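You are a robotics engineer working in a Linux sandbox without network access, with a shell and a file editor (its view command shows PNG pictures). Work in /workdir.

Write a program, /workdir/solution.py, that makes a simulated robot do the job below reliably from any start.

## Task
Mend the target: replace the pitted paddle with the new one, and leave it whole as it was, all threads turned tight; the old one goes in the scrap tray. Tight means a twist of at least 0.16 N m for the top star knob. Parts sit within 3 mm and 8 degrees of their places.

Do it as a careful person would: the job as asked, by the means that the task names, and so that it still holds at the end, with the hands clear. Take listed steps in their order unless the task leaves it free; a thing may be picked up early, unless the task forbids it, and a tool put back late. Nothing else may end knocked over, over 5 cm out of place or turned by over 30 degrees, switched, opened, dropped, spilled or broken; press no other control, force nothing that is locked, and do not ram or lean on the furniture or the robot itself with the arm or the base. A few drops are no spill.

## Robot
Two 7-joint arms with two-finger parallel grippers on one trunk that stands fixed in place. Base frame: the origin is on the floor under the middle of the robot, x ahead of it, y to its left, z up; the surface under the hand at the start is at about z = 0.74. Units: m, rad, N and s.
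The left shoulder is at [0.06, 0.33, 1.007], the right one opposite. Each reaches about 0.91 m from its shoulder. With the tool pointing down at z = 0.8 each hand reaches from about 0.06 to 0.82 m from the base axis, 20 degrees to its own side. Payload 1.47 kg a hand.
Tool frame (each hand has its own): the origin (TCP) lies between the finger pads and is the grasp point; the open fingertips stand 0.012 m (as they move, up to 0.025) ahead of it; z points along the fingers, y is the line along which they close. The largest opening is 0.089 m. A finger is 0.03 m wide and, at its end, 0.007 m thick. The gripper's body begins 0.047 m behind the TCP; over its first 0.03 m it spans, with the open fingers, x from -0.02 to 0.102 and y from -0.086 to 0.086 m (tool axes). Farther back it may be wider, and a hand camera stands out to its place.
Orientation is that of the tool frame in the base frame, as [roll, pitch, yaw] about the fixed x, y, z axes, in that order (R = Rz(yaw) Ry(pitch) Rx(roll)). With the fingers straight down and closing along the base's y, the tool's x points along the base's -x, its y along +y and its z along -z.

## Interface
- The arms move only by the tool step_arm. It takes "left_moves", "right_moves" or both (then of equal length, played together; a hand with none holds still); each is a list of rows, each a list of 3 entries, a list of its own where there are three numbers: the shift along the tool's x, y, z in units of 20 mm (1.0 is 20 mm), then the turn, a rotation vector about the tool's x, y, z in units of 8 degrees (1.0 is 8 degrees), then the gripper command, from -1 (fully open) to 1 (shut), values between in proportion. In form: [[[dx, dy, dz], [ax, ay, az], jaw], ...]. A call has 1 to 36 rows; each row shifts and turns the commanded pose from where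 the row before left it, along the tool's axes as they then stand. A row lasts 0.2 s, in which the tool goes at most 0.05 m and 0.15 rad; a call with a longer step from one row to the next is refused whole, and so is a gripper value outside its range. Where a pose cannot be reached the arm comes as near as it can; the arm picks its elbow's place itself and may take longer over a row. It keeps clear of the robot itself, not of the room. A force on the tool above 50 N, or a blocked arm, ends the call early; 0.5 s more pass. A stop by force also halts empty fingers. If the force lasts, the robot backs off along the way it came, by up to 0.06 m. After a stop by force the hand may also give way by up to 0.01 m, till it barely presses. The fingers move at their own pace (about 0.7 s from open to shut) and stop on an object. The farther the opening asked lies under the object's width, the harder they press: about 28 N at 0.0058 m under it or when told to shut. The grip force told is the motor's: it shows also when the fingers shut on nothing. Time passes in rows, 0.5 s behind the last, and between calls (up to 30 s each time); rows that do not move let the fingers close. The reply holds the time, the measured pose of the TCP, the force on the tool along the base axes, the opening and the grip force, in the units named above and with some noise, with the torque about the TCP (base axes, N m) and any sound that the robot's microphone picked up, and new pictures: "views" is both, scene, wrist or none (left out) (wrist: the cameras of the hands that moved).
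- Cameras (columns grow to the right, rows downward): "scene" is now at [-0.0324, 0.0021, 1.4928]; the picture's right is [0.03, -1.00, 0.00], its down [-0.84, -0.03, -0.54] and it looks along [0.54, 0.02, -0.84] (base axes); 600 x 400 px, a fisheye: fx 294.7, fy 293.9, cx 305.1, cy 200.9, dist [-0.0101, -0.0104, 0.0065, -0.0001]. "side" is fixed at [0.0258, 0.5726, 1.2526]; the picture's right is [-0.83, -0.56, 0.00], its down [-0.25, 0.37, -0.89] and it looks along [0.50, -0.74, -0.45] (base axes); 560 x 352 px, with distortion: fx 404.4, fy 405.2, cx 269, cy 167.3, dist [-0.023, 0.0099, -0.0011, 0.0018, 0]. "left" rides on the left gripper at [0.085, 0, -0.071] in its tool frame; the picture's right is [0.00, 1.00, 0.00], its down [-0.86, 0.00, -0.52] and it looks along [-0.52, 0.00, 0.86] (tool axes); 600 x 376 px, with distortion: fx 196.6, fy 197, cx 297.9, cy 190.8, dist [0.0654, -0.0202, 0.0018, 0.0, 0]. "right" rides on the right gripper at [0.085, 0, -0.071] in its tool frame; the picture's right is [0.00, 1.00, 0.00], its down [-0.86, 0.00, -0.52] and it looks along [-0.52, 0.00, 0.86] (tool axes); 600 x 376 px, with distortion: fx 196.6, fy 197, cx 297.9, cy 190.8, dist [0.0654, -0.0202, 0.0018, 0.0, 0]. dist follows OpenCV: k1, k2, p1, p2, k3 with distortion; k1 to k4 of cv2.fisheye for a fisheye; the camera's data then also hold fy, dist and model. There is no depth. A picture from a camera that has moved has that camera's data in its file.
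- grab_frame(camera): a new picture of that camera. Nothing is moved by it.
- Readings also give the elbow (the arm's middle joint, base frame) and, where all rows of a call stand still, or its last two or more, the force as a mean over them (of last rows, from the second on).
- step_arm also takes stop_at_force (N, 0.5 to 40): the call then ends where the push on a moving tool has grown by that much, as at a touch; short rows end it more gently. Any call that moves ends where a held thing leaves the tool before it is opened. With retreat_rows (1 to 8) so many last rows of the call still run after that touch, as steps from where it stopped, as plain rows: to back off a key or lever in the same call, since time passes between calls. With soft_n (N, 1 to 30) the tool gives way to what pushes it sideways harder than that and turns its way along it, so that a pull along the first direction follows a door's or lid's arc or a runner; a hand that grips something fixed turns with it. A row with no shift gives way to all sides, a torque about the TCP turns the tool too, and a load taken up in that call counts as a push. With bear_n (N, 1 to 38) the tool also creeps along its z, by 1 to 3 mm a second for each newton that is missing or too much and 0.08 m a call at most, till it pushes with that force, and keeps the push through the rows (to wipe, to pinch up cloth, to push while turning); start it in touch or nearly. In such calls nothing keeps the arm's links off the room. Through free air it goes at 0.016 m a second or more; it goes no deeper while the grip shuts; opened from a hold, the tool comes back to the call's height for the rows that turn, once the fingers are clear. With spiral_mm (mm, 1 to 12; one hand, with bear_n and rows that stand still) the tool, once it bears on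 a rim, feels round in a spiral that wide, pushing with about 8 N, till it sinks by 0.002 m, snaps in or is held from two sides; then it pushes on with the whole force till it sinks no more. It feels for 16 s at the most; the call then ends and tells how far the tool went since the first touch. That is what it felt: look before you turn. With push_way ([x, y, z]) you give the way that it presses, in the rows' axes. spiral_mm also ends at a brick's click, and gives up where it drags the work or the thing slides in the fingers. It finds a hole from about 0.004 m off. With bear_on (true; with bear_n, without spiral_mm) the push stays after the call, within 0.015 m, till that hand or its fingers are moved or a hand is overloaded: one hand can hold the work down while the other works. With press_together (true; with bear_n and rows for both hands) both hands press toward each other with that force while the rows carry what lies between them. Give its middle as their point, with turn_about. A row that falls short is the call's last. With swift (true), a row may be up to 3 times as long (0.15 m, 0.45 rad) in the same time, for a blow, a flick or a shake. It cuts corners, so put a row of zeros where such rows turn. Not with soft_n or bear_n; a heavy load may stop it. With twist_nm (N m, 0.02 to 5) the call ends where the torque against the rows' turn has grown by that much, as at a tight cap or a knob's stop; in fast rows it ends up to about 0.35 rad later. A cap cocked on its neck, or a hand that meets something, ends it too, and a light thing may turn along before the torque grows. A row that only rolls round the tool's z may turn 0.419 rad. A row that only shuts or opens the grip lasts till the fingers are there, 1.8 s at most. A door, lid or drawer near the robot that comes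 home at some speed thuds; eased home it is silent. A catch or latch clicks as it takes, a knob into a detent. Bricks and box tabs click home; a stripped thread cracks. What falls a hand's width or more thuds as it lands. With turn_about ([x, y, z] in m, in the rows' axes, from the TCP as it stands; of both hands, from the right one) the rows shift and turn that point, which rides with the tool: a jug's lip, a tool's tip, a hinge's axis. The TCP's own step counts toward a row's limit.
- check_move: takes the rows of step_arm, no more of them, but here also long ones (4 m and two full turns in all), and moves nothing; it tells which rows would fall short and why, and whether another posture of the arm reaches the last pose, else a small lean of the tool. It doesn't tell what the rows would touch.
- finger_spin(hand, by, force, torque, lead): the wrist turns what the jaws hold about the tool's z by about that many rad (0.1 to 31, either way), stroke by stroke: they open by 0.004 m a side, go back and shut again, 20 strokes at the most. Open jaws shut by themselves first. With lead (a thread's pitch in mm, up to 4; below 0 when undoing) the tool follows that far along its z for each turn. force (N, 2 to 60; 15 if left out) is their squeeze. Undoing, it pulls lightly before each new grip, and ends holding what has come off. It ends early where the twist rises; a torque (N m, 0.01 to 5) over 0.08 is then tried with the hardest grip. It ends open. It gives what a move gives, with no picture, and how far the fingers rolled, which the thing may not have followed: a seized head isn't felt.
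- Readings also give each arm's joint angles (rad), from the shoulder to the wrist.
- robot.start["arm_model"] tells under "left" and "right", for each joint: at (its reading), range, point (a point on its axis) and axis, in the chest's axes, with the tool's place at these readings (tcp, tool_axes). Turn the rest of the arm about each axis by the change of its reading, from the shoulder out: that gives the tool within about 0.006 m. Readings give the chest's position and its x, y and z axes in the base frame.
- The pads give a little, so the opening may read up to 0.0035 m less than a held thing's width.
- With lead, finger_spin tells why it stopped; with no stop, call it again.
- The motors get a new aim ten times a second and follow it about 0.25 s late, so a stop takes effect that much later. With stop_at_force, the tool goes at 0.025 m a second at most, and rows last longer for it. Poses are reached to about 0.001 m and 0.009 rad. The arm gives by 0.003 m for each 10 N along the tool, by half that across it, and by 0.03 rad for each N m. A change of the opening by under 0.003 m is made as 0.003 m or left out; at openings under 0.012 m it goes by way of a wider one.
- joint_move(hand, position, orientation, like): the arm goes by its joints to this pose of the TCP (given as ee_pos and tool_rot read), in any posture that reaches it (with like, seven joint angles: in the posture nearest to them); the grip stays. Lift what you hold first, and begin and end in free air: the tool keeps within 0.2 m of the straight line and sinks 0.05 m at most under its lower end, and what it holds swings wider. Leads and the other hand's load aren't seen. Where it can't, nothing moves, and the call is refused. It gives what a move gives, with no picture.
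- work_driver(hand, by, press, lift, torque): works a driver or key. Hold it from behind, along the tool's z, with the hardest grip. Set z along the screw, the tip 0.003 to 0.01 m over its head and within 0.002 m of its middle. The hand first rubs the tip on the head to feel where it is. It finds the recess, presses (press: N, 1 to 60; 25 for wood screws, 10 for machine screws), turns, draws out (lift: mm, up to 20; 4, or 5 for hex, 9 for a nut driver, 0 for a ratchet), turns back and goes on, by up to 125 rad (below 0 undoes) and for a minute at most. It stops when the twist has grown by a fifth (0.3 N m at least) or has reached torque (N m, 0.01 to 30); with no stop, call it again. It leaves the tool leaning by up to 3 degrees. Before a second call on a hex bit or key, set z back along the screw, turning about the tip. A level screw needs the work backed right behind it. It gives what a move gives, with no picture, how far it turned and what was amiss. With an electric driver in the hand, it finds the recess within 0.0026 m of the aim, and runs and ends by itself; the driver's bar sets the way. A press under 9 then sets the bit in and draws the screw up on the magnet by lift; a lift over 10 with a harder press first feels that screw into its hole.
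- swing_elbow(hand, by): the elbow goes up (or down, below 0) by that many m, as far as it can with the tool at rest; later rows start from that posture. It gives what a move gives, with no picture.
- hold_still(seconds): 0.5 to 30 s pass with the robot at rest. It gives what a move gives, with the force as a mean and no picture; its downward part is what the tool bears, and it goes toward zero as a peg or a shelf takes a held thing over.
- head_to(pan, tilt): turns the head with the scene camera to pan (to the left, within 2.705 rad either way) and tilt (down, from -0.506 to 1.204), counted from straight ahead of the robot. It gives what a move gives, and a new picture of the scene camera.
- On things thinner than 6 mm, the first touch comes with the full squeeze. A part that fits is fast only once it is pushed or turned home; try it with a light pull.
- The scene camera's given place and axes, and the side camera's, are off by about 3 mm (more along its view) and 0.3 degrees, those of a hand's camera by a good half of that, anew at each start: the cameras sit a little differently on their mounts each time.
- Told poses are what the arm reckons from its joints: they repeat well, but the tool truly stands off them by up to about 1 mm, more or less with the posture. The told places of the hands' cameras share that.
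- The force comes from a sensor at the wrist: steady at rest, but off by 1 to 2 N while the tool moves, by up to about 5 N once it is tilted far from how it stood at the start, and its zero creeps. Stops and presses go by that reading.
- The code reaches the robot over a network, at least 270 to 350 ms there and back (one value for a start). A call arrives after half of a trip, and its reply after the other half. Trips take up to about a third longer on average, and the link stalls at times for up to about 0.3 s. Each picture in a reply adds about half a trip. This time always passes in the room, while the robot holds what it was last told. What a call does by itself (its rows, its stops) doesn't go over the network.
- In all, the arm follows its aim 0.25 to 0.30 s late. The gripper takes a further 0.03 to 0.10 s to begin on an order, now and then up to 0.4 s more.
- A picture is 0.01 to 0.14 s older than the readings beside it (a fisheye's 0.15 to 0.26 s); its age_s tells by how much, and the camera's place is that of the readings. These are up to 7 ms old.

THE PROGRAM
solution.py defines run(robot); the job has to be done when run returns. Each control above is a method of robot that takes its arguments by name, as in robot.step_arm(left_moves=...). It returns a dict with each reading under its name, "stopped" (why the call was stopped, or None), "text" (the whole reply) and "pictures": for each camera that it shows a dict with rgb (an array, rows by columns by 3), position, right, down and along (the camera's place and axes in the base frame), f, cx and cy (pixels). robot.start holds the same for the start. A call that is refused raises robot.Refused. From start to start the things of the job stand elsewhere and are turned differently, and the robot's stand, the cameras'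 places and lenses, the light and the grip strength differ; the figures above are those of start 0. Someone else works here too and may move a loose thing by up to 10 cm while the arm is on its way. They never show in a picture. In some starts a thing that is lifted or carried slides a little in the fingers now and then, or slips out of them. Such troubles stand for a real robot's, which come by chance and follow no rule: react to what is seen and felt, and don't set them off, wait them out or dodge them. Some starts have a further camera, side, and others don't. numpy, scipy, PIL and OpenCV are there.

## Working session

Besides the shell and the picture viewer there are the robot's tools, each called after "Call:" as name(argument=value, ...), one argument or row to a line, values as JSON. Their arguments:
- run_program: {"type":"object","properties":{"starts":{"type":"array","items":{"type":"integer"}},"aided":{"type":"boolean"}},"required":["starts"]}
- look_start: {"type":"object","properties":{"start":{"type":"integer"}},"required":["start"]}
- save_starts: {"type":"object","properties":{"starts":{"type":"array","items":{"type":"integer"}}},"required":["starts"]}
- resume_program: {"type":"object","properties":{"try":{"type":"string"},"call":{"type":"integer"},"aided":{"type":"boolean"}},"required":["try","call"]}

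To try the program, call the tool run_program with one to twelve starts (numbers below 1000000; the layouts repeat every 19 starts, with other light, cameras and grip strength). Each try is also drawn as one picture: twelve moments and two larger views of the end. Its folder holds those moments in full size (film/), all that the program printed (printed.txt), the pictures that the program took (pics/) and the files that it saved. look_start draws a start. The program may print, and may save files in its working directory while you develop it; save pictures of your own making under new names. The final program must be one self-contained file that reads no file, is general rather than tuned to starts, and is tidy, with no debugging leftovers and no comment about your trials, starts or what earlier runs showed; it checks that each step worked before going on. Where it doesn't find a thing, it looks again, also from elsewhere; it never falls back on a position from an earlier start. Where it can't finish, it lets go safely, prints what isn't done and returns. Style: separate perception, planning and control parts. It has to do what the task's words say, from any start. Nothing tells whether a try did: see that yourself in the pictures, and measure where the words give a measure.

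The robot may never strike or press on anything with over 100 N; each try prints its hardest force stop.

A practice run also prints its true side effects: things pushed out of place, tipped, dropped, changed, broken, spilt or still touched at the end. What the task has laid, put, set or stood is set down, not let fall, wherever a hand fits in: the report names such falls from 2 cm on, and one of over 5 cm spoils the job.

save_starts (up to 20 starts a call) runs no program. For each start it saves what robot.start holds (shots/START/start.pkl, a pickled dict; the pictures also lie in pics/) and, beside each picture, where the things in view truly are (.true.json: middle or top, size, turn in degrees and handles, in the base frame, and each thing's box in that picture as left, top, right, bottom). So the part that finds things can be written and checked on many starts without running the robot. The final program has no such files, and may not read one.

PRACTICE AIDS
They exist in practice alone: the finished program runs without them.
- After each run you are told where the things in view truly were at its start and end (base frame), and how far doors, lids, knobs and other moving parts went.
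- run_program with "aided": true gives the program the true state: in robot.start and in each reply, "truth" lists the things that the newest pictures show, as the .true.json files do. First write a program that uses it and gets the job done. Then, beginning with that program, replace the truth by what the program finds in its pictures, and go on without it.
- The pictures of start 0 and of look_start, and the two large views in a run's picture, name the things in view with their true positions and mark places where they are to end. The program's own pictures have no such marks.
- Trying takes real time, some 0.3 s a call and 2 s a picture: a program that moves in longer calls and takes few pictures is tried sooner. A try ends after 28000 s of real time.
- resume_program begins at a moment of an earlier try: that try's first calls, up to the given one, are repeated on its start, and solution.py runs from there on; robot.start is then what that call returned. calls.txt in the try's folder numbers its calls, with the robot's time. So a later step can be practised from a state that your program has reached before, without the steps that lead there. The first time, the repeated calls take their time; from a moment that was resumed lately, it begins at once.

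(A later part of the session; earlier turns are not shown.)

```bash
cd /workdir; ls; wc -l src/*.py; cat build.sh; cat dev/srch.py; cat dev/srch2.py
```

```text
__pycache__
build.sh
dev
dump.py
fallback_v2.py
pics
runs
shots
solution.py
src
src_v1
start0
  202 src/10_geometry.py
  121 src/20_models.py
  135 src/30_views.py
  129 src/35_fit.py
  133 src/40_search.py
  202 src/45_scene.py
  213 src/50_planning.py
  149 src/60_control.py
  563 src/70_job.py
 1847 total
#!/bin/sh
cd /workdir; cat src/*.py > solution.py; [ "$1" = dev ] && cat dev/shim.py >> solution.py
[ -n "$2" ] && echo "_RESUME = ('$2', $3)" >> solution.py
[ -n "$EXTRA" ] && cat "$EXTRA" >> solution.py
python3 -m py_compile solution.py; wc -l solution.py
exec(open('/workdir/dev/pv.py').read())
from multiprocessing import Pool
TN={'upper sleeve':'brass sleeve','knob':'top star knob','yellow paddle':'yellow paddle','new paddle':'new paddle'}
def true_place(rep,name):
    T=[t for t in rep.get('truth',[]) if t['name']==TN[name] and 'centre' in t and t['centre'][2]<0.785]
    return np.array(T[0]['centre']) if T else None
def one(d):
    R=load_rec(d); out=[]; seen=set(); C=load_cases(d); last=None
    for c in C:
        if c[0]!='refine' and c[0]!='grip_on': continue
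        vs=c[1][2] if c[0]=='refine' else [c[1][1]]
        if len(vs)>2: continue
        for v in vs:
            if v[1] in seen or v[2][2,3]<1.0: continue
            seen.add(v[1]); prev,last=last,v
            if prev is None or np.linalg.norm(prev[2][:3,3]-v[2][:3,3])<0.06: continue
            for name in NAMES:
                a,b=true_place(R[prev[1]][2],name),true_place(R[v[1]][2],name)
                if a is None or b is None or np.linalg.norm(a-b)>0.002: continue
                sc,(views,),_=open_case(R,('x',[[prev,v]],c[2],None))
                if not all(w.inside(w.project(a),12) and np.linalg.norm(w.eye-a)<0.42 and w.clear_of(sc.besides(name,'block','tray'))[tuple(w.project(a).astype(int)[::-1])]>0.5 for w in views): continue
                if name in sc.stack: continue
                area=[(x-0.2,x+0.2) for x in a[:2]+(0.04,-0.05)]
                cands=sc.candidates(name,views,area)
                mid=lambda p: carry(p,(0.0405,0,0) if is_paddle(name) else (0,0,0))
                rank=[i for i,p in enumerate(cands) if np.linalg.norm(mid(p)-a)<0.015]
                ok=sc.choose(name,cands,views)
                e=np.linalg.norm(mid(sc.pose(name))-a)
                res='none' if not ok else 'wrong' if e>0.006 else 'tilt' if tilt(sc.pose(name))>30 and name!='new paddle' else 'ok'
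                out.append((d[5:],prev[1],v[1],name,rank[:1],res,sc.pose(name)[:3,3].round(3)))
    return out
NAMES=sys.argv[2].split(',')
with Pool(int(os.cpu_count())) as p: O=sum(p.map(one,[d for d in sorted(glob.glob('runs/%s_start*'%sys.argv[1])) if os.path.exists(d+'/cases.pkl')]),[])
import collections
print(collections.Counter((o[3],o[5]) for o in O), collections.Counter((o[3],str(o[4])) for o in O))
for o in [o for o in O if o[5]!='ok'][:25]: print(*o)
exec(open('/workdir/dev/pv.py').read())
TN={'upper sleeve':'brass sleeve','knob':'top star knob','yellow paddle':'yellow paddle','new paddle':'new paddle'}
ims=[]
for spec in sys.argv[2:]:
    name=sys.argv[1]; d,i,j=spec.split(':'); d='runs/'+d; i,j=int(i),int(j); R=load_rec(d); V={}
    for c in load_cases(d):
        for v in (c[1][2] if c[0]=='refine' else [c[1][1]]):
            if v[1] in (i,j) and v[1] not in V: V[v[1]]=v; st=c[2]
    sc,(views,),_=open_case(R,('x',[[V[i],V[j]]],st,None))
    a=np.array([t for t in R[j][2]['truth'] if t['name']==TN[name] and 'centre' in t and t['centre'][2]<0.785][0]['centre'])
    print(spec,a)
    for p in sc.candidates(name,views,[(x-0.2,x+0.2) for x in a[:2]+(0.04,-0.05)]):
        q,s=sc.refine(name,p,views,2.5); print('   ',p[:3,3],round(tilt(p)),'->',q[:3,3],round(tilt(q)),round(s,2),np.round(agreement(views,Body(KINDS[name].shape,q),sc.besides(name)),2))
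    for v in views:
        c=v.project(a).astype(int); ims.append(label(raw(v,(max(c[0]-40,0),max(c[1]-40,0),c[0]+40,c[1]+40),200),spec))
sheet(ims,6)
```

```bash
cd /workdir; cat src/10_geometry.py src/20_models.py src/30_views.py
```

```text
import functools
import itertools

import cv2
import numpy as np
from scipy import ndimage
from scipy.spatial import KDTree
from scipy.spatial.transform import Rotation

# ============================================================================
# Geometry: poses are 4 x 4 matrices, lengths are metres, angles are degrees
# ============================================================================

X, Y, Z = np.eye(3)


def shift(x=0.0, y=0.0, z=0.0):
    pose = np.eye(4)
    pose[:3, 3] = x, y, z
    return pose


def turn(axis, degrees=1.0):
    pose = np.eye(4)
    pose[:3, :3] = Rotation.from_rotvec(np.radians(degrees) * np.asarray(axis, float)).as_matrix()
    return pose


def twist(values):
    """A small motion, given as three shifts and a rotation vector."""
    return shift(*values[:3]) @ turn(values[3:])


def untwist(pose):
    return np.r_[pose[:3, 3], Rotation.from_matrix(pose[:3, :3]).as_rotvec(degrees=True)]


def inv(pose):
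    return np.linalg.inv(pose)


def carry(pose, points):
    return np.asarray(points, float) @ pose[:3, :3].T + pose[:3, 3]


def unit(vectors):
    return vectors / np.maximum(np.linalg.norm(vectors, axis=-1, keepdims=True), 1e-12)


def wrap(degrees):
    return (degrees + 180.0) % 360.0 - 180.0


def heading(pose):
    """The compass direction of a pose's x axis."""
    return np.degrees(np.arctan2(pose[1, 0], pose[0, 0]))


def tilt(pose):
    """The angle between a pose's z axis and the vertical."""
    return np.degrees(np.arccos(np.clip(pose[2, 2], -1.0, 1.0)))


def level(x, y, z, yaw=0.0):
    return shift(x, y, z) @ turn(Z, yaw)


def spun(pose, degrees):
    """A pose turned on the spot about the vertical."""
    return level(*pose[:3, 3], degrees) @ shift(*-pose[:3, 3]) @ pose


def gap(a, b):
    """Distance and angle between two poses."""
    step = untwist(inv(a) @ b)
    return np.linalg.norm(step[:3]), np.linalg.norm(step[3:])


def blend(a, b, share):
    pose = a @ turn(untwist(inv(a) @ b)[3:], share)
    pose[:3, 3] = a[:3, 3] + share * (b[:3, 3] - a[:3, 3])
    return pose


class Prism:
    """A convex polygon drawn out along z, of one material (its tint)."""

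    FACES = 34

    def __init__(self, polygon, low, high, tint, place=np.eye(4)):
        count = len(polygon)
        below = np.c_[polygon, np.full(count, low)]
        above = np.c_[polygon, np.full(count, high)]
        sides = unit(np.cross(np.roll(below, -1, 0) - below, Z))
        normals = np.vstack([sides, Z, -Z]) @ place[:3, :3].T
        below, above = carry(place, below), carry(place, above)
        offsets = np.sum(normals * np.vstack([below, above[0], below[0]]), 1)
        spare = self.FACES - count - 2
        self.normals = np.vstack([normals, np.tile(normals[0], (spare, 1))])
        self.offsets = np.r_[offsets, np.full(spare, offsets[0])]
        side = np.arange(count)
        self.starts = np.vstack([above, below, below])
        self.ends = np.vstack([np.roll(above, -1, 0), np.roll(below, -1, 0), above])
        self.between = np.c_[np.tile(side, 3), np.r_[np.full(count, count), np.full(count, count + 1), np.roll(side, 1)]]
        self.corners = np.vstack([below, above])
        self.middle = self.corners.mean(0)
        self.tint = tint

    def skin(self, spacing):
        """Points spread over the prism's surface."""
        def run(start, end):
            return np.linspace(start, end, 2 + int(np.linalg.norm(end - start, axis=-1).max() / spacing)).reshape(-1, 3)

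        rims = [np.vstack([run(a, b) for a, b in zip(ring, np.roll(ring, -1, 0))]) for ring in np.split(self.corners, 2)]
        points = np.vstack([run(*rims)] + [run(rim, rim.mean(0)) for rim in rims])
        return points[np.unique(np.round(points / spacing * 1.5), axis=0, return_index=True)[1]]


def box(xs, ys, zs, tint, place=np.eye(4)):
    (x0, x1), (y0, y1) = sorted(xs), sorted(ys)
    return Prism(np.array([[x0, y0], [x1, y0], [x1, y1], [x0, y1]]), *zs, tint, place)


def cylinder(radius, low, high, tint, place=np.eye(4)):
    angles = np.linspace(0, 2 * np.pi, Prism.FACES - 2, endpoint=False)
    return Prism(1.003 * radius * np.c_[np.cos(angles), np.sin(angles)], low, high, tint, place)


class Shape:
    """A rigid thing made of prisms."""

    def __init__(self, prisms):
        self.prisms = prisms
        self.normals = np.array([p.normals for p in prisms])
        self.offsets = np.array([p.offsets for p in prisms])
        self.corners = np.vstack([p.corners for p in prisms])
        self.tints = np.array([p.tint for p in prisms])
        self.middle = (self.corners.min(0) + self.corners.max(0)) / 2
        self.radius = np.linalg.norm(self.corners - self.middle, axis=1).max()

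    def cast(self, eye, rays):
        """For each ray from the eye: how far it goes to the shape, and the tint that it meets."""
        slope = (rays @ self.normals.reshape(-1, 3).T).reshape(len(rays), *self.offsets.shape)
        slope[np.abs(slope) < 1e-9] = 1e-9
        reach = (self.offsets - self.normals @ eye) / slope
        enter = np.where(slope < 0, reach, -np.inf).max(2)
        leave = np.where(slope > 0, reach, np.inf).min(2)
        enter[(enter > leave) | (enter < 0)] = np.inf
        return enter.min(1), np.where(np.isfinite(enter.min(1)), self.tints[enter.argmin(1)], "")

    def distance(self, points):
        """How far points lie outside the shape, at the least."""
        return np.min([(points @ p.normals.T - p.offsets).max(1) for p in self.prisms], 0)

    def outline(self, eye, spacing):
        """Points on the outlines of the prisms as the eye sees them, with outward directions and tints."""
        points, outward, tints = [], [], []
        for prism in self.prisms:
            facing = (prism.normals @ eye > prism.offsets)[prism.between]
            rim = facing[:, 0] != facing[:, 1]
            if not rim.any():
                continue
            start, run = prism.starts[rim], prism.ends[rim] - prism.starts[rim]
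            sight = start + run / 2 - eye
            across = np.cross(run, unit(sight))
            length = np.linalg.norm(across, axis=1) / np.linalg.norm(sight, axis=1)
            total = np.cumsum(length)
            at = np.arange(spacing / 2, total[-1], spacing)
            edge = np.searchsorted(total, at)
            spots = start[edge] + run[edge] * (1 - (total[edge] - at) / length[edge])[:, None]
            across = unit(across[edge])
            points.append(spots)
            outward.append(across * np.sign(np.sum(across * (spots - prism.middle), 1))[:, None])
            tints += [prism.tint] * len(at)
        return np.vstack(points), np.vstack(outward), np.array(tints, dtype=self.tints.dtype)


class Body:
    """A shape at a pose in the base frame."""

    def __init__(self, shape, pose):
        self.shape, self.pose = shape, pose

    @property
    def place(self):
        return self.pose[:3, 3]

    @property
    def middle(self):
        return carry(self.pose, self.shape.middle)

    @property
    def peak(self):
        corners = carry(self.pose, self.shape.corners)
        return corners[corners[:, 2].argmax()]

    def distance(self, points):
        result = np.linalg.norm(points - self.middle, axis=1) - self.shape.radius
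        near = result < 0.05
        if near.any():
            result[near] = self.shape.distance(carry(inv(self.pose), points[near]))
        return result


# ============================================================================
# Models: the sizes of the things and of the hand
# ============================================================================

TABLE = 0.74
HUB_RADIUS, HUB_HALF, BORE_RADIUS = 0.010, 0.013, 0.005
DISC_AT, DISC_RADIUS, PLATE_HALF, ARM_HALF = 0.068, 0.0222, 0.0015, 0.006
SLEEVE_RADIUS, SLEEVE_HALF, CHAMFER = 0.009, 0.011, 0.0009
KNOB_RADIUS, KNOB_HALF, BOSS_RADIUS = 0.0168, 0.014, 0.009
POST_TOP, THREAD_PITCH, THREAD_LEAD_IN, THREAD_TURNS = 0.172, 0.00125, 0.004, 6.0
TRAY_HALF, TRAY_LIP, TRAY_RIM, TRAY_FLOOR = (0.075, 0.090), 0.004, 0.030, 0.004

OPEN, PALM = 0.0888, 0.047
DOWN = turn(Y, 180)


def both(size):
    return -size, size


def tube(radius, half, tint):
    return [cylinder(radius, *both(half - CHAMFER), tint), cylinder(radius - CHAMFER, *both(half), tint),
            cylinder(BORE_RADIUS, *both(half + 0.00005), "bore")]


class Kind:
    """A sort of thing: its shape, the coloured mark to look for, the ways it can lie, and the turn that repeats it.

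    A part that goes on the post has its origin in the middle of its bore, which runs along z. It is 2 * half long
    and girth wide where it is gripped."""

    def __init__(self, prisms, mark, rests, period=360, half=0.0, girth=0.0, reversible=False):
        self.shape, self.mark = Shape(prisms), Shape(mark)
        self.rests = [shift(z=TABLE) @ rest for rest in rests]
        self.period, self.half, self.girth, self.reversible = period, half, girth, reversible


def paddle_kind(tint):
    blade = [box((HUB_RADIUS - 0.001, DISC_AT - DISC_RADIUS + 0.002), both(PLATE_HALF), both(ARM_HALF), tint),
             cylinder(DISC_RADIUS, *both(PLATE_HALF), tint, shift(DISC_AT) @ turn(X, 90))]
    rests = shift(z=0.014) @ turn(Y, -7), shift(z=HUB_RADIUS) @ turn(Y, 3) @ turn(X, 90)
    return Kind(tube(HUB_RADIUS, HUB_HALF, "steel") + blade, blade,
                [shift(z=raised) @ rest for raised in (0, 0.012) for rest in rests], 360, HUB_HALF, 2 * HUB_RADIUS, True)


def sleeve_kind():
    prisms = tube(SLEEVE_RADIUS, SLEEVE_HALF, "brass")
    rests = shift(z=SLEEVE_HALF), shift(z=SLEEVE_RADIUS) @ turn(Y, 90)
    return Kind(prisms, prisms[:1], rests, 180, SLEEVE_HALF, 2 * SLEEVE_RADIUS, True)


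def knob_kind():
    top = KNOB_HALF - 0.0012
    prisms = [cylinder(BOSS_RADIUS, -KNOB_HALF, 0, "black"), cylinder(0.0142, 0, top, "black")]
    prisms += [cylinder(0.005, 0, top, "black", turn(Z, 30 + 60 * i) @ shift(KNOB_RADIUS - 0.005)) for i in range(6)]
    rests = [shift(z=height) @ turn(Y, lean) for height, lean in ((0.014, 0), (0.014, 180), (0.014, 63), (0.016, 90))]
    return Kind(prisms, prisms, rests, 360, KNOB_HALF, 2 * KNOB_RADIUS)


def stand_kind():
    base = box(both(0.075), both(0.060), (0, 0.010), "black")
    return Kind([base, cylinder(0.009, 0.010, 0.036, "black"), cylinder(0.004, 0.036, POST_TOP, "steel")],
                [base], [np.eye(4)])


def block_kind():
    plate = box(both(0.055), both(0.105), (0, 0.014), "wood")
    pegs = [cylinder(radius, 0.014, top, "wood", shift(-0.035, y))
            for y in (-0.075, 0.0, 0.075) for radius, top in ((0.009, 0.025), (0.0045, 0.050))]
    return Kind([plate] + pegs, [plate], [np.eye(4)], 180)


def tray_kind():
    x, y = TRAY_HALF
    prisms = [box(both(x), both(y), (0, TRAY_FLOOR), "red")]
    for side, (inner, outer, low) in itertools.product((-1, 1), ((0.002, 0, 0), (0.001, TRAY_LIP, TRAY_RIM - 0.003))):
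        prisms.append(box((side * (x - inner), side * (x + outer)), both(y), (low, TRAY_RIM), "red"))
        prisms.append(box(both(x), (side * (y - inner), side * (y + outer)), (low, TRAY_RIM), "red"))
    return Kind(prisms, [box(both(x + TRAY_LIP), both(y + TRAY_LIP), (0, TRAY_RIM), "red")], [np.eye(4)], 180)


KINDS = {"stand": stand_kind(), "block": block_kind(), "tray": tray_kind(), "knob": knob_kind(),
         "white paddle": paddle_kind("white"), "yellow paddle": paddle_kind("yellow"),
         "pitted paddle": paddle_kind("orange"), "new paddle": paddle_kind("orange"),
         "lower sleeve": sleeve_kind(), "upper sleeve": sleeve_kind()}

# Where each part sits on the stand, from the bottom up.
SEATS = {"white paddle": shift(z=0.049), "lower sleeve": shift(z=0.073), "pitted paddle": level(0, 0, 0.097, 180),
         "upper sleeve": shift(z=0.121), "yellow paddle": shift(z=0.145), "knob": shift(z=0.174)}
AS_FOUND = tuple(SEATS)
AS_MENDED = tuple(name.replace("pitted", "new") for name in SEATS)
SEATS["new paddle"] = SEATS["pitted paddle"]


def is_paddle(name):
    return name.endswith("paddle")


def tip_reach(width):
    """How far the fingertips stand ahead of the tool's origin; they swing on a parallel linkage."""
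    return np.sqrt(0.055 ** 2 - (width / 2 - 0.009) ** 2) - 0.0297


@functools.lru_cache(maxsize=None)
def hand_shape(width):
    """The two fingers, then the palm, the wrist and the camera's bracket, drawn out backwards."""
    tip, half = tip_reach(width), width / 2
    finger = np.array([[half, tip], [half, tip - 0.075], [half + 0.042, tip - 0.075], [half + 0.007, tip]])
    upright = turn(Z, 90) @ turn(X, 90)
    return Shape([Prism(finger, *both(0.015), "hand", turn(Z, side) @ upright) for side in (0, 180)] + [
        box(both(0.021), both(half + 0.042), (-0.2, -PALM), "hand"),
        cylinder(0.045, -0.2, -0.077, "hand"),
        box((0.03, 0.103), both(0.035), (-0.2, -PALM), "hand")])


@functools.lru_cache(maxsize=None)
def hand_skin(width):
    prisms = hand_shape(width).prisms
    return np.vstack([p.skin(0.004) for p in prisms[:2]] + [p.skin(0.012) for p in prisms[2:]])


# ============================================================================
# Perception: pictures and their colours
# ============================================================================

# Hue, its tolerance, and the least saturation of each coloured material.
HUES = {"red": (0.5, 5, 0.40), "orange": (16, 5, 0.42), "wood": (31.5, 4, 0.25),
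        "brass": (46, 11, 0.30), "yellow": (49.5, 7, 0.45)}


def ramp(values, zero, one):
    return np.clip((values - zero) / (one - zero), 0.0, 1.0)


def sample(image, pixels):
    """Bilinear samples of an image at an array of pixels."""
    flat = np.asarray(pixels, np.float32).reshape(-1, 2)
    count = len(flat)
    flat = np.vstack([flat, np.zeros((-count % 1024 or 1024, 2), np.float32)]).reshape(-1, 1024, 2)
    values = cv2.remap(image, flat, None, cv2.INTER_LINEAR)
    return values.reshape(-1, *image.shape[2:])[:count].reshape(*pixels.shape[:-1], *image.shape[2:])


def without_cast(rgb):
    """The picture balanced so that its commonest light colour is grey."""
    colours = rgb[::4, ::4].reshape(-1, 3)
    logs = np.log(colours[(colours.mean(1) > 50) & (colours.max(1) < 250)] + 4.0)
    chroma, cast = logs - logs.mean(1, keepdims=True), np.zeros(3)
    for width in (0.15, 0.1, 0.06, 0.04):
        weights = np.exp(-0.5 * np.sum((chroma - cast) ** 2, 1) / width ** 2) + 1e-12
        cast = weights @ chroma / weights.sum()
    return (rgb / np.exp(cast)).astype(np.float32)


def first_hit(bodies, eye, points):
    """Range and tint of what the eye meets first on its way through each point."""
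    ranges, tints = np.full(len(points), np.inf), np.full(len(points), "", dtype="U8")
    for body in bodies:
        back = inv(body.pose)
        origin = carry(back, eye)
        rays = unit(carry(back, points) - origin)
        near = np.linalg.norm(np.cross(rays, body.shape.middle - origin), axis=1) < body.shape.radius
        if near.any():
            reach, tint = body.shape.cast(origin, rays[near])
            closer = reach < ranges[near]
            index = np.flatnonzero(near)[closer]
            ranges[index], tints[index] = reach[closer], tint[closer]
    return ranges, tints


def camera_pose(picture):
    pose = shift(*picture["position"])
    axes = np.column_stack([picture[key] for key in ("right", "down", "along")])
    pose[:3, :3] = Rotation.from_matrix(axes).as_matrix()
    return pose


class View:
    """One picture from a hand's camera; mount is how the camera truly sits against its told place."""

    def __init__(self, picture, mount, hand):
        self.rgb = without_cast(np.asarray(picture["rgb"], np.float32))
        self.told = camera_pose(picture)
        self.pose = self.told @ mount
        self.focal = np.array([picture["f"], picture.get("fy", picture["f"])])
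        self.centre = np.array([picture["cx"], picture["cy"]])
        self.dist = np.r_[np.asarray(picture.get("dist", []), float), np.zeros(5)]
        self.hands, self.likenesses = [hand], {}
        self.rgb *= 128 / self.table_brightness()
        self.smooth = cv2.GaussianBlur(np.dstack([self.rgb, 400 * (self.rgb.mean(2) / 255) ** 2]), (0, 0), 0.6)

    @property
    def eye(self):
        return self.pose[:3, 3]

    def stretch(self, r):
        """How much the lens scales a ray that runs r off its axis for each unit along it."""
        k = self.dist
        return 1 + r * r * (k[0] + r * r * (k[1] + r * r * k[4]))

    def project(self, points):
        """Pixels of points in the base frame; points that the camera cannot see land far outside."""
        local = carry(inv(self.pose), points)
        depth = np.maximum(local[..., 2], 1e-6)
        x, y = local[..., 0] / depth, local[..., 1] / depth
        r = np.clip(np.hypot(x, y), 1e-9, 100)
        scale, (p, q) = self.stretch(r), self.dist[2:4]
        u = x * scale + 2 * p * x * y + q * (r * r + 2 * x * x)
        v = y * scale + 2 * q * x * y + p * (r * r + 2 * y * y)
        return np.where((r < 1.75)[..., None], np.stack([u, v], -1) * self.focal + self.centre, -1000.0)

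    def inside(self, pixels, margin=2):
        rows, columns = self.rgb.shape[:2]
        return np.all((pixels > margin) & (pixels < np.array([columns, rows]) - 1 - margin), -1)

    def table_brightness(self):
        pixels = self.project(np.mgrid[0.25:0.65:0.01, -0.5:0.3:0.01, TABLE:TABLE:1j].reshape(3, -1).T)
        colours = sample(self.rgb, pixels[self.inside(pixels)])
        grey = colours.mean(1)[np.ptp(colours, axis=1) < 0.15 * colours.mean(1)]
        if len(grey) < 30:
            grey = self.rgb.mean(2)
        return np.median(grey[grey > 0.6 * np.percentile(grey, 80)])

    def likeness(self, tint):
        """For each pixel, from 0 to 1, how much it looks like that material."""
        if tint not in self.likenesses:
            self.likenesses[tint] = self.classify(tint)
        return self.likenesses[tint]

    def classify(self, tint):
        rgb = self.smooth[..., :3]
        red, green, blue = np.moveaxis(rgb, 2, 0)
        value = rgb.max(2) / 128
        saturation = np.ptp(rgb, axis=2) / (rgb.max(2) + 8)
        if tint == "black":
            return ramp(value, 0.68, 0.55) * ramp(saturation, 0.3, 0.2)
        if tint == "table":
            steepness = ndimage.gaussian_gradient_magnitude(value, 1.0)
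            return (ramp(value, 0.55, 0.65) * ramp(value, 1.55, 1.4) * ramp(saturation, 0.17, 0.11)
                    * ramp(steepness, 0.03, 0.018))
        hue, tolerance, least = HUES[tint]
        off = np.abs(np.degrees(np.arctan2(3 ** 0.5 * (green - blue), 2 * red - green - blue)) - hue)
        return ramp(off, 1.6 * tolerance, tolerance) * ramp(saturation, 0.6 * least, least)

    def clear_of(self, bodies):
        """1 where the picture shows neither the hand nor one of the bodies, else 0."""
        rows, columns = self.rgb.shape[:2]
        flat = (np.mgrid[1:rows:3, 1:columns:3][::-1].transpose(1, 2, 0) - self.centre) / self.focal
        radii = np.linspace(1e-6, 1.75, 100)
        seen = np.linalg.norm(flat, axis=2, keepdims=True) + 1e-9
        rays = np.dstack([flat / seen * np.interp(seen, radii * self.stretch(radii), radii), np.ones_like(seen)])
        ranges, _ = first_hit(self.hands + list(bodies), self.eye, carry(self.pose, rays.reshape(-1, 3)))
        clear = np.isinf(ranges).reshape(seen.shape[:2]).astype(np.float32)
        return cv2.erode(cv2.resize(clear, (columns, rows), interpolation=cv2.INTER_NEAREST), np.ones((7, 7)))
```

```bash
cd /workdir; cat src/35_fit.py src/40_search.py
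```

```text
# ============================================================================
# Perception: shapes fitted to the edges in the pictures
# ============================================================================

# For each tint, the mix of red, green, blue and linear brightness in which it stands out from what is around it.
CONTRAST = {"orange": (1, -1, 0, 0), "red": (1, -1, 0, 0), "yellow": (0.3, 0.7, -1, 0), "brass": (0.7, 0.3, -1, 0),
            "wood": (1, 0, -1, 0), "black": (0, 0, 0, -1), "bore": (0, 0, 0, -1),
            "steel": (0.33, 0.34, 0.33, 0), "white": (0.33, 0.34, 0.33, 0)}
AGAINST = {(tint, "red"): (0, 1, -1, 0) for tint in ("orange", "yellow", "brass")}
EITHER_WAY = ("steel", "white")
NUDGES = np.array([1e-4] * 3 + [0.02] * 3)


class Edges:
    """The visible outline of one body in one view, and where the picture shows it."""

    def __init__(self, view, body, others, span):
        eye, pixel = view.eye, 1.0 / view.focal[0]
        local, outward, tint = body.shape.outline(carry(inv(body.pose), eye), 2.0 * pixel)
        points, outward = carry(body.pose, local), outward @ body.pose[:3, :3].T
        distance = np.linalg.norm(points - eye, axis=1)
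        step = outward * (distance * pixel)[:, None]
        keep = view.inside(view.project(points), span + 2)
        tint, points, distance, step = (a[keep] for a in (tint, points, distance, step))
        bodies = [body] + others + view.hands
        _, inner = first_hit(bodies, eye, points - 0.3 * step)
        behind, outer = first_hit(bodies, eye, points + 1.2 * step)
        front, _ = first_hit(bodies, eye, points)
        keep = (inner == tint) & (outer != tint) & (behind > distance - 0.004) & (front > distance - 0.004)
        keep &= (tint != "black") | (outer != "hand")
        self.points, self.tint, step = points[keep], tint[keep], step[keep]
        self.mix = np.array([AGAINST.get(pair, CONTRAST[pair[0]]) for pair in zip(self.tint, outer[keep])])
        pixels = view.project(self.points)
        along = view.project(self.points + np.cross(step, unit(self.points - eye))) - pixels
        self.normal = unit(along[:, ::-1] * (1, -1))
        self.normal *= np.sign(np.sum(self.normal * (view.project(self.points + step) - pixels), 1))[:, None]
        self.view, self.pixels, self.span = view, pixels, span
        self.offset, self.strength = self.search() if len(pixels) else (np.zeros(0), np.zeros(0))

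    def search(self):
        """The nearest clear edge along each normal, and how strong it is."""
        at = np.arange(-np.ceil(self.span) - 1.0, np.ceil(self.span) + 1.01, 0.5)
        line = self.pixels[:, None] + at[:, None] * self.normal[:, None]
        side = (self.normal[:, ::-1] * (1, -1))[:, None]
        colours = sum(sample(self.view.smooth, line + k * side) for k in (-0.8, 0.0, 0.8)) / 3
        profile = np.einsum("nkc,nc->nk", colours, self.mix)
        slope, at = profile[:, :-2] - profile[:, 2:], at[2:-2]
        slope = np.where(np.isin(self.tint, EITHER_WAY)[:, None], np.abs(slope), slope)
        left, middle, right = slope[:, :-2], slope[:, 1:-1], slope[:, 2:]
        peaks = np.where((middle >= left) & (middle > right), middle, 0.0)
        best = np.argmax(peaks * np.exp(-0.5 * (at / (0.7 * self.span)) ** 2), 1)
        rows = np.arange(len(best))
        a, b, c = left[rows, best], middle[rows, best], right[rows, best]
        fine = np.clip(0.25 * (a - c) / np.minimum(a - 2 * b + c, -1e-6), -0.25, 0.25)
        return at[best] + fine, np.maximum(peaks[rows, best], 0.0)

    @property
    def trust(self):
        return np.where(np.isin(self.tint, EITHER_WAY), 0.25, 1.0)

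    @property
    def weight(self):
        clear = self.strength ** 2 / (self.strength ** 2 + 6.0 ** 2)
        return self.trust * clear / (1 + (self.offset / max(0.35 * self.span, 0.5)) ** 2)

    def slopes(self, frame):
        """How the outline's pixels move along their normals as the body moves along and about a frame's axes."""
        moved = [carry(frame @ twist(nudge) @ inv(frame), self.points) for nudge in np.diag(NUDGES)]
        return np.sum((self.view.project(np.array(moved)) - self.pixels) * self.normal, 2).T / NUDGES


class Guess(Body):
    """A body whose pose is uncertain by so many millimetres and degrees, along and about the given axes."""

    def __init__(self, shape, pose, spread, axes=np.eye(4)):
        super().__init__(shape, pose)
        self.first, self.frame = pose, axes.copy()
        self.frame[:3, 3] = pose[:3, 3]
        self.spread = np.array(spread, float) * [1e-3, 1e-3, 1e-3, 1, 1, 1]
        self.moved = np.zeros(6)

    def move(self, step):
        self.moved += step
        self.pose = self.frame @ twist(self.moved) @ inv(self.frame) @ self.first


def fit(views, guesses, others=(), spans=(6, 4, 3, 2, 1.5, 1.5), mount=None):
    """Moves the guesses till their outlines lie on the views' edges.

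    With mount, a guess of the camera's place on its hand, the views' cameras are moved along with it."""
    unknowns = list(guesses) + ([mount] if mount else [])
    stiffness = np.concatenate([guess.spread for guess in unknowns]) ** -2.0
    for span in spans:
        matrix, pull = np.diag(stiffness), -stiffness * np.concatenate([guess.moved for guess in unknowns])
        for view in views:
            for index, guess in enumerate(guesses):
                edges = Edges(view, guess, [g for g in guesses if g is not guess] + list(others), span)
                slopes = np.zeros((len(edges.offset), len(stiffness)))
                slopes[:, 6 * index:6 * index + 6] = edges.slopes(shift(*guess.place - guess.frame[:3, 3]) @ guess.frame)
                if mount:
                    slopes[:, -6:] = -edges.slopes(view.pose)
                matrix += slopes.T @ (slopes * edges.weight[:, None])
                pull += slopes.T @ (edges.offset * edges.weight)
        for guess, step in zip(unknowns, np.linalg.solve(matrix, pull).reshape(-1, 6)):
            guess.move(step)
        for view in views if mount else ():
            view.pose = view.told @ mount.pose


def agreement(views, body, others=()):
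    """The share of a body's visible outline that lies on clear edges in the views, and how long that outline is."""
    edges = [Edges(view, body, list(others), 2.5) for view in views]
    matched = sum(e.trust @ (ramp(e.strength, 1.5, 4.0) * ramp(np.abs(e.offset), 1.8, 0.9)) for e in edges)
    length = sum(e.trust.sum() for e in edges)
    return matched / max(length, 8.0), length


def colour_match(views, body, mark, others):
    """How much of a body's coloured mark, where it is in sight, has its colour in the views."""
    tint, shades = mark.tints[0], []
    points = carry(body.pose, np.vstack([p.middle + 0.7 * (p.skin(mark.radius / 6) - p.middle) for p in mark.prisms]))
    for view in views:
        pixels = view.project(points)
        own, seen = first_hit([body], view.eye, points)
        front, _ = first_hit(list(others) + view.hands, view.eye, points)
        shades += sample(view.likeness(tint), pixels[view.inside(pixels) & (seen == tint) & (own < front)]).tolist()
    return np.mean(shades) if shades else 0.0


# ============================================================================
# Perception: the search for things on the table
# ============================================================================

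WORK_AREA = (0.12, 0.86), (-0.72, 0.40)


class Plan:
    """A grid over a part of the table, onto which the views are projected."""

    def __init__(self, views, known, area=WORK_AREA, cell=0.003):
        self.views, self.cell = views, cell
        self.clear = [view.clear_of(known) for view in views]
        self.corner = np.array([area[0][0], area[1][0]])
        self.grid = np.dstack(np.meshgrid(*(np.arange(*span, cell) for span in area), indexing="ij"))

    def at(self, height):
        return np.dstack([self.grid, np.full(self.grid.shape[:2], height)])

    def layers(self, tint, heights):
        """For each height, how well all the views that see a cell agree that it is of that tint."""
        images = [np.dstack([view.likeness(tint), clear]) for view, clear in zip(self.views, self.clear)]
        result = {}
        for height in heights:
            points = self.at(height)
            total, count = 0.0, 0.0
            for view, image in zip(self.views, images):
                likeness, clear = np.moveaxis(sample(image, view.project(points)), 2, 0)
                total, count = total + clear * np.log(0.08 + 0.92 * likeness), count + clear
            needed = min(len(self.views), 2) - 0.5
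            result[height] = np.where(count > needed, np.exp(total / np.maximum(count, 0.5)), 0.08).astype(np.float32)
        return result

    def depth(self, region):
        """For each cell, how far it lies within a region; outside it this is negative."""
        if not region.any():
            return np.full(region.shape, -1.0)
        return (ndimage.distance_transform_edt(region) - ndimage.distance_transform_edt(~region)) * self.cell

    def footprint(self, bodies):
        """The cells that lie under the bodies."""
        covered = np.zeros(self.grid.shape[:2], np.uint8)
        for body in bodies:
            cells = np.column_stack(self.cells(carry(body.pose, body.shape.corners))[::-1])
            cv2.fillConvexPoly(covered, cv2.convexHull(cells.astype(np.int32)), 1)
        return covered > 0

    def cells(self, points):
        cells = np.round((np.asarray(points)[..., :2] - self.corner) / self.cell).astype(int)
        return tuple(np.moveaxis(np.clip(cells, 0, np.array(self.grid.shape[:2]) - 1), -1, 0))

    def search(self, marks, rests, period, count):
        """The likeliest poses, best first, of a thing that lies in one of its rests; marks are its coloured parts."""
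        probes = [[probe for mark in marks for probe in self.probes(mark, rest)] for rest in rests]
        border = int(max(np.abs(point[:2]).max() for each in probes for _, point, _ in each) * 1.5 / self.cell) + 1
        layers = {}
        for tint in {tint for tint, _, _ in probes[0]}:
            heights = {point[2] for each in probes for other, point, _ in each if other == tint}
            layers[tint] = {h: np.pad(layer, border, "edge") for h, layer in self.layers(tint, heights).items()}
        rows, columns = self.grid.shape[:2]
        found = []
        for rest, each in zip(rests, probes):
            for yaw in np.arange(0, period, 10):
                score, spin = np.zeros((rows, columns), np.float32), turn(Z, yaw)[:2, :2]
                for tint, point, weight in each:
                    i, j = np.round(spin @ point[:2] / self.cell).astype(int) + border
                    score += weight * layers[tint][point[2]][i:i + rows, j:j + columns]
                for _ in range(2):
                    i, j = np.unravel_index(score.argmax(), score.shape)
                    found.append((score[i, j] / len(marks), level(*self.grid[i, j], 0, yaw) @ rest))
                    score[max(i - border, 0):i + border, max(j - border, 0):j + border] = 0
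        poses = []
        for score, pose in sorted(found, key=lambda entry: -entry[0]):
            gaps = np.array([gap(pose, other) for other in poses]).reshape(-1, 2)
            crowded = np.sum(gaps[:, 0] < border * self.cell) >= count - 2
            if score > 0.1 and len(poses) < count and not crowded and not np.all(gaps < (0.02, 25), 1).any():
                poses.append(pose)
        return poses

    @staticmethod
    def probes(mark, rest):
        """Tint, place and weight of points within a mark, which count for it, and beside it, which count against."""
        spacing = mark.shape.radius / 8
        within = np.vstack([p.middle + 0.9 * (p.skin(spacing) - p.middle) for p in mark.shape.prisms])
        within = carry(rest @ mark.pose, within)
        ring = (0.004 + 0.9 * spacing) * np.array([turn(Z, a)[:3, 0] for a in range(0, 360, 45)])
        beside = (within[:, None] + ring).reshape(-1, 3)
        apart, _ = KDTree(within[:, :2]).query(beside[:, :2])
        beside = beside[apart > 0.85 * np.linalg.norm(ring[0])]
        probes = []
        for points, weight in ((within, 1.0), (beside, -0.7)):
            points = points[np.random.default_rng(0).permutation(len(points))[:max(50, int(1200 * mark.shape.radius))]]
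            points[:, 2] = np.round(points[:, 2] / 0.005) * 0.005
            probes += [(mark.shape.tints[0], point, weight / len(points)) for point in points]
        return probes


class Clutter(Plan):
    """The low things without a model that stand round a place: where no view shows the table behind."""

    HEIGHT, shape = 0.02, None

    def __init__(self, views, known, middle):
        super().__init__(views, known, [(value - 0.1, value + 0.1) for value in middle[:2]], 0.001)
        images = [np.dstack([view.likeness("table") * clear, clear]) for view, clear in zip(views, self.clear)]
        covered = True
        for share in (0.1, 0.75):
            points = self.at(TABLE + share * self.HEIGHT)
            seen = np.max([sample(image, view.project(points)) for view, image in zip(views, images)], 0)
            covered &= (seen[..., 0] < 0.3) & (seen[..., 1] > 0.5)
        covered = ndimage.binary_opening(covered, iterations=3)
        self.room = -self.depth(ndimage.binary_fill_holes(ndimage.binary_closing(covered, np.ones((9, 9)))))

    def distance(self, points):
        return np.maximum(self.room[self.cells(points)], points[:, 2] - TABLE - self.HEIGHT)


class Backdrop:
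    """The large things without a model that stand behind the work; they are taken to rise steeply from their feet."""

    SLOPE, LEAST, shape = 1.4, 0.04, None

    def __init__(self, plan, covered):
        self.plan = plan
        self.heights = TABLE + self.SLOPE * (plan.depth(plan.depth(covered) > self.LEAST) + self.LEAST)

    def height(self, points):
        return self.heights[self.plan.cells(points)]

    def distance(self, points):
        return (points[:, 2] - self.height(points)) / np.hypot(1, self.SLOPE)
```

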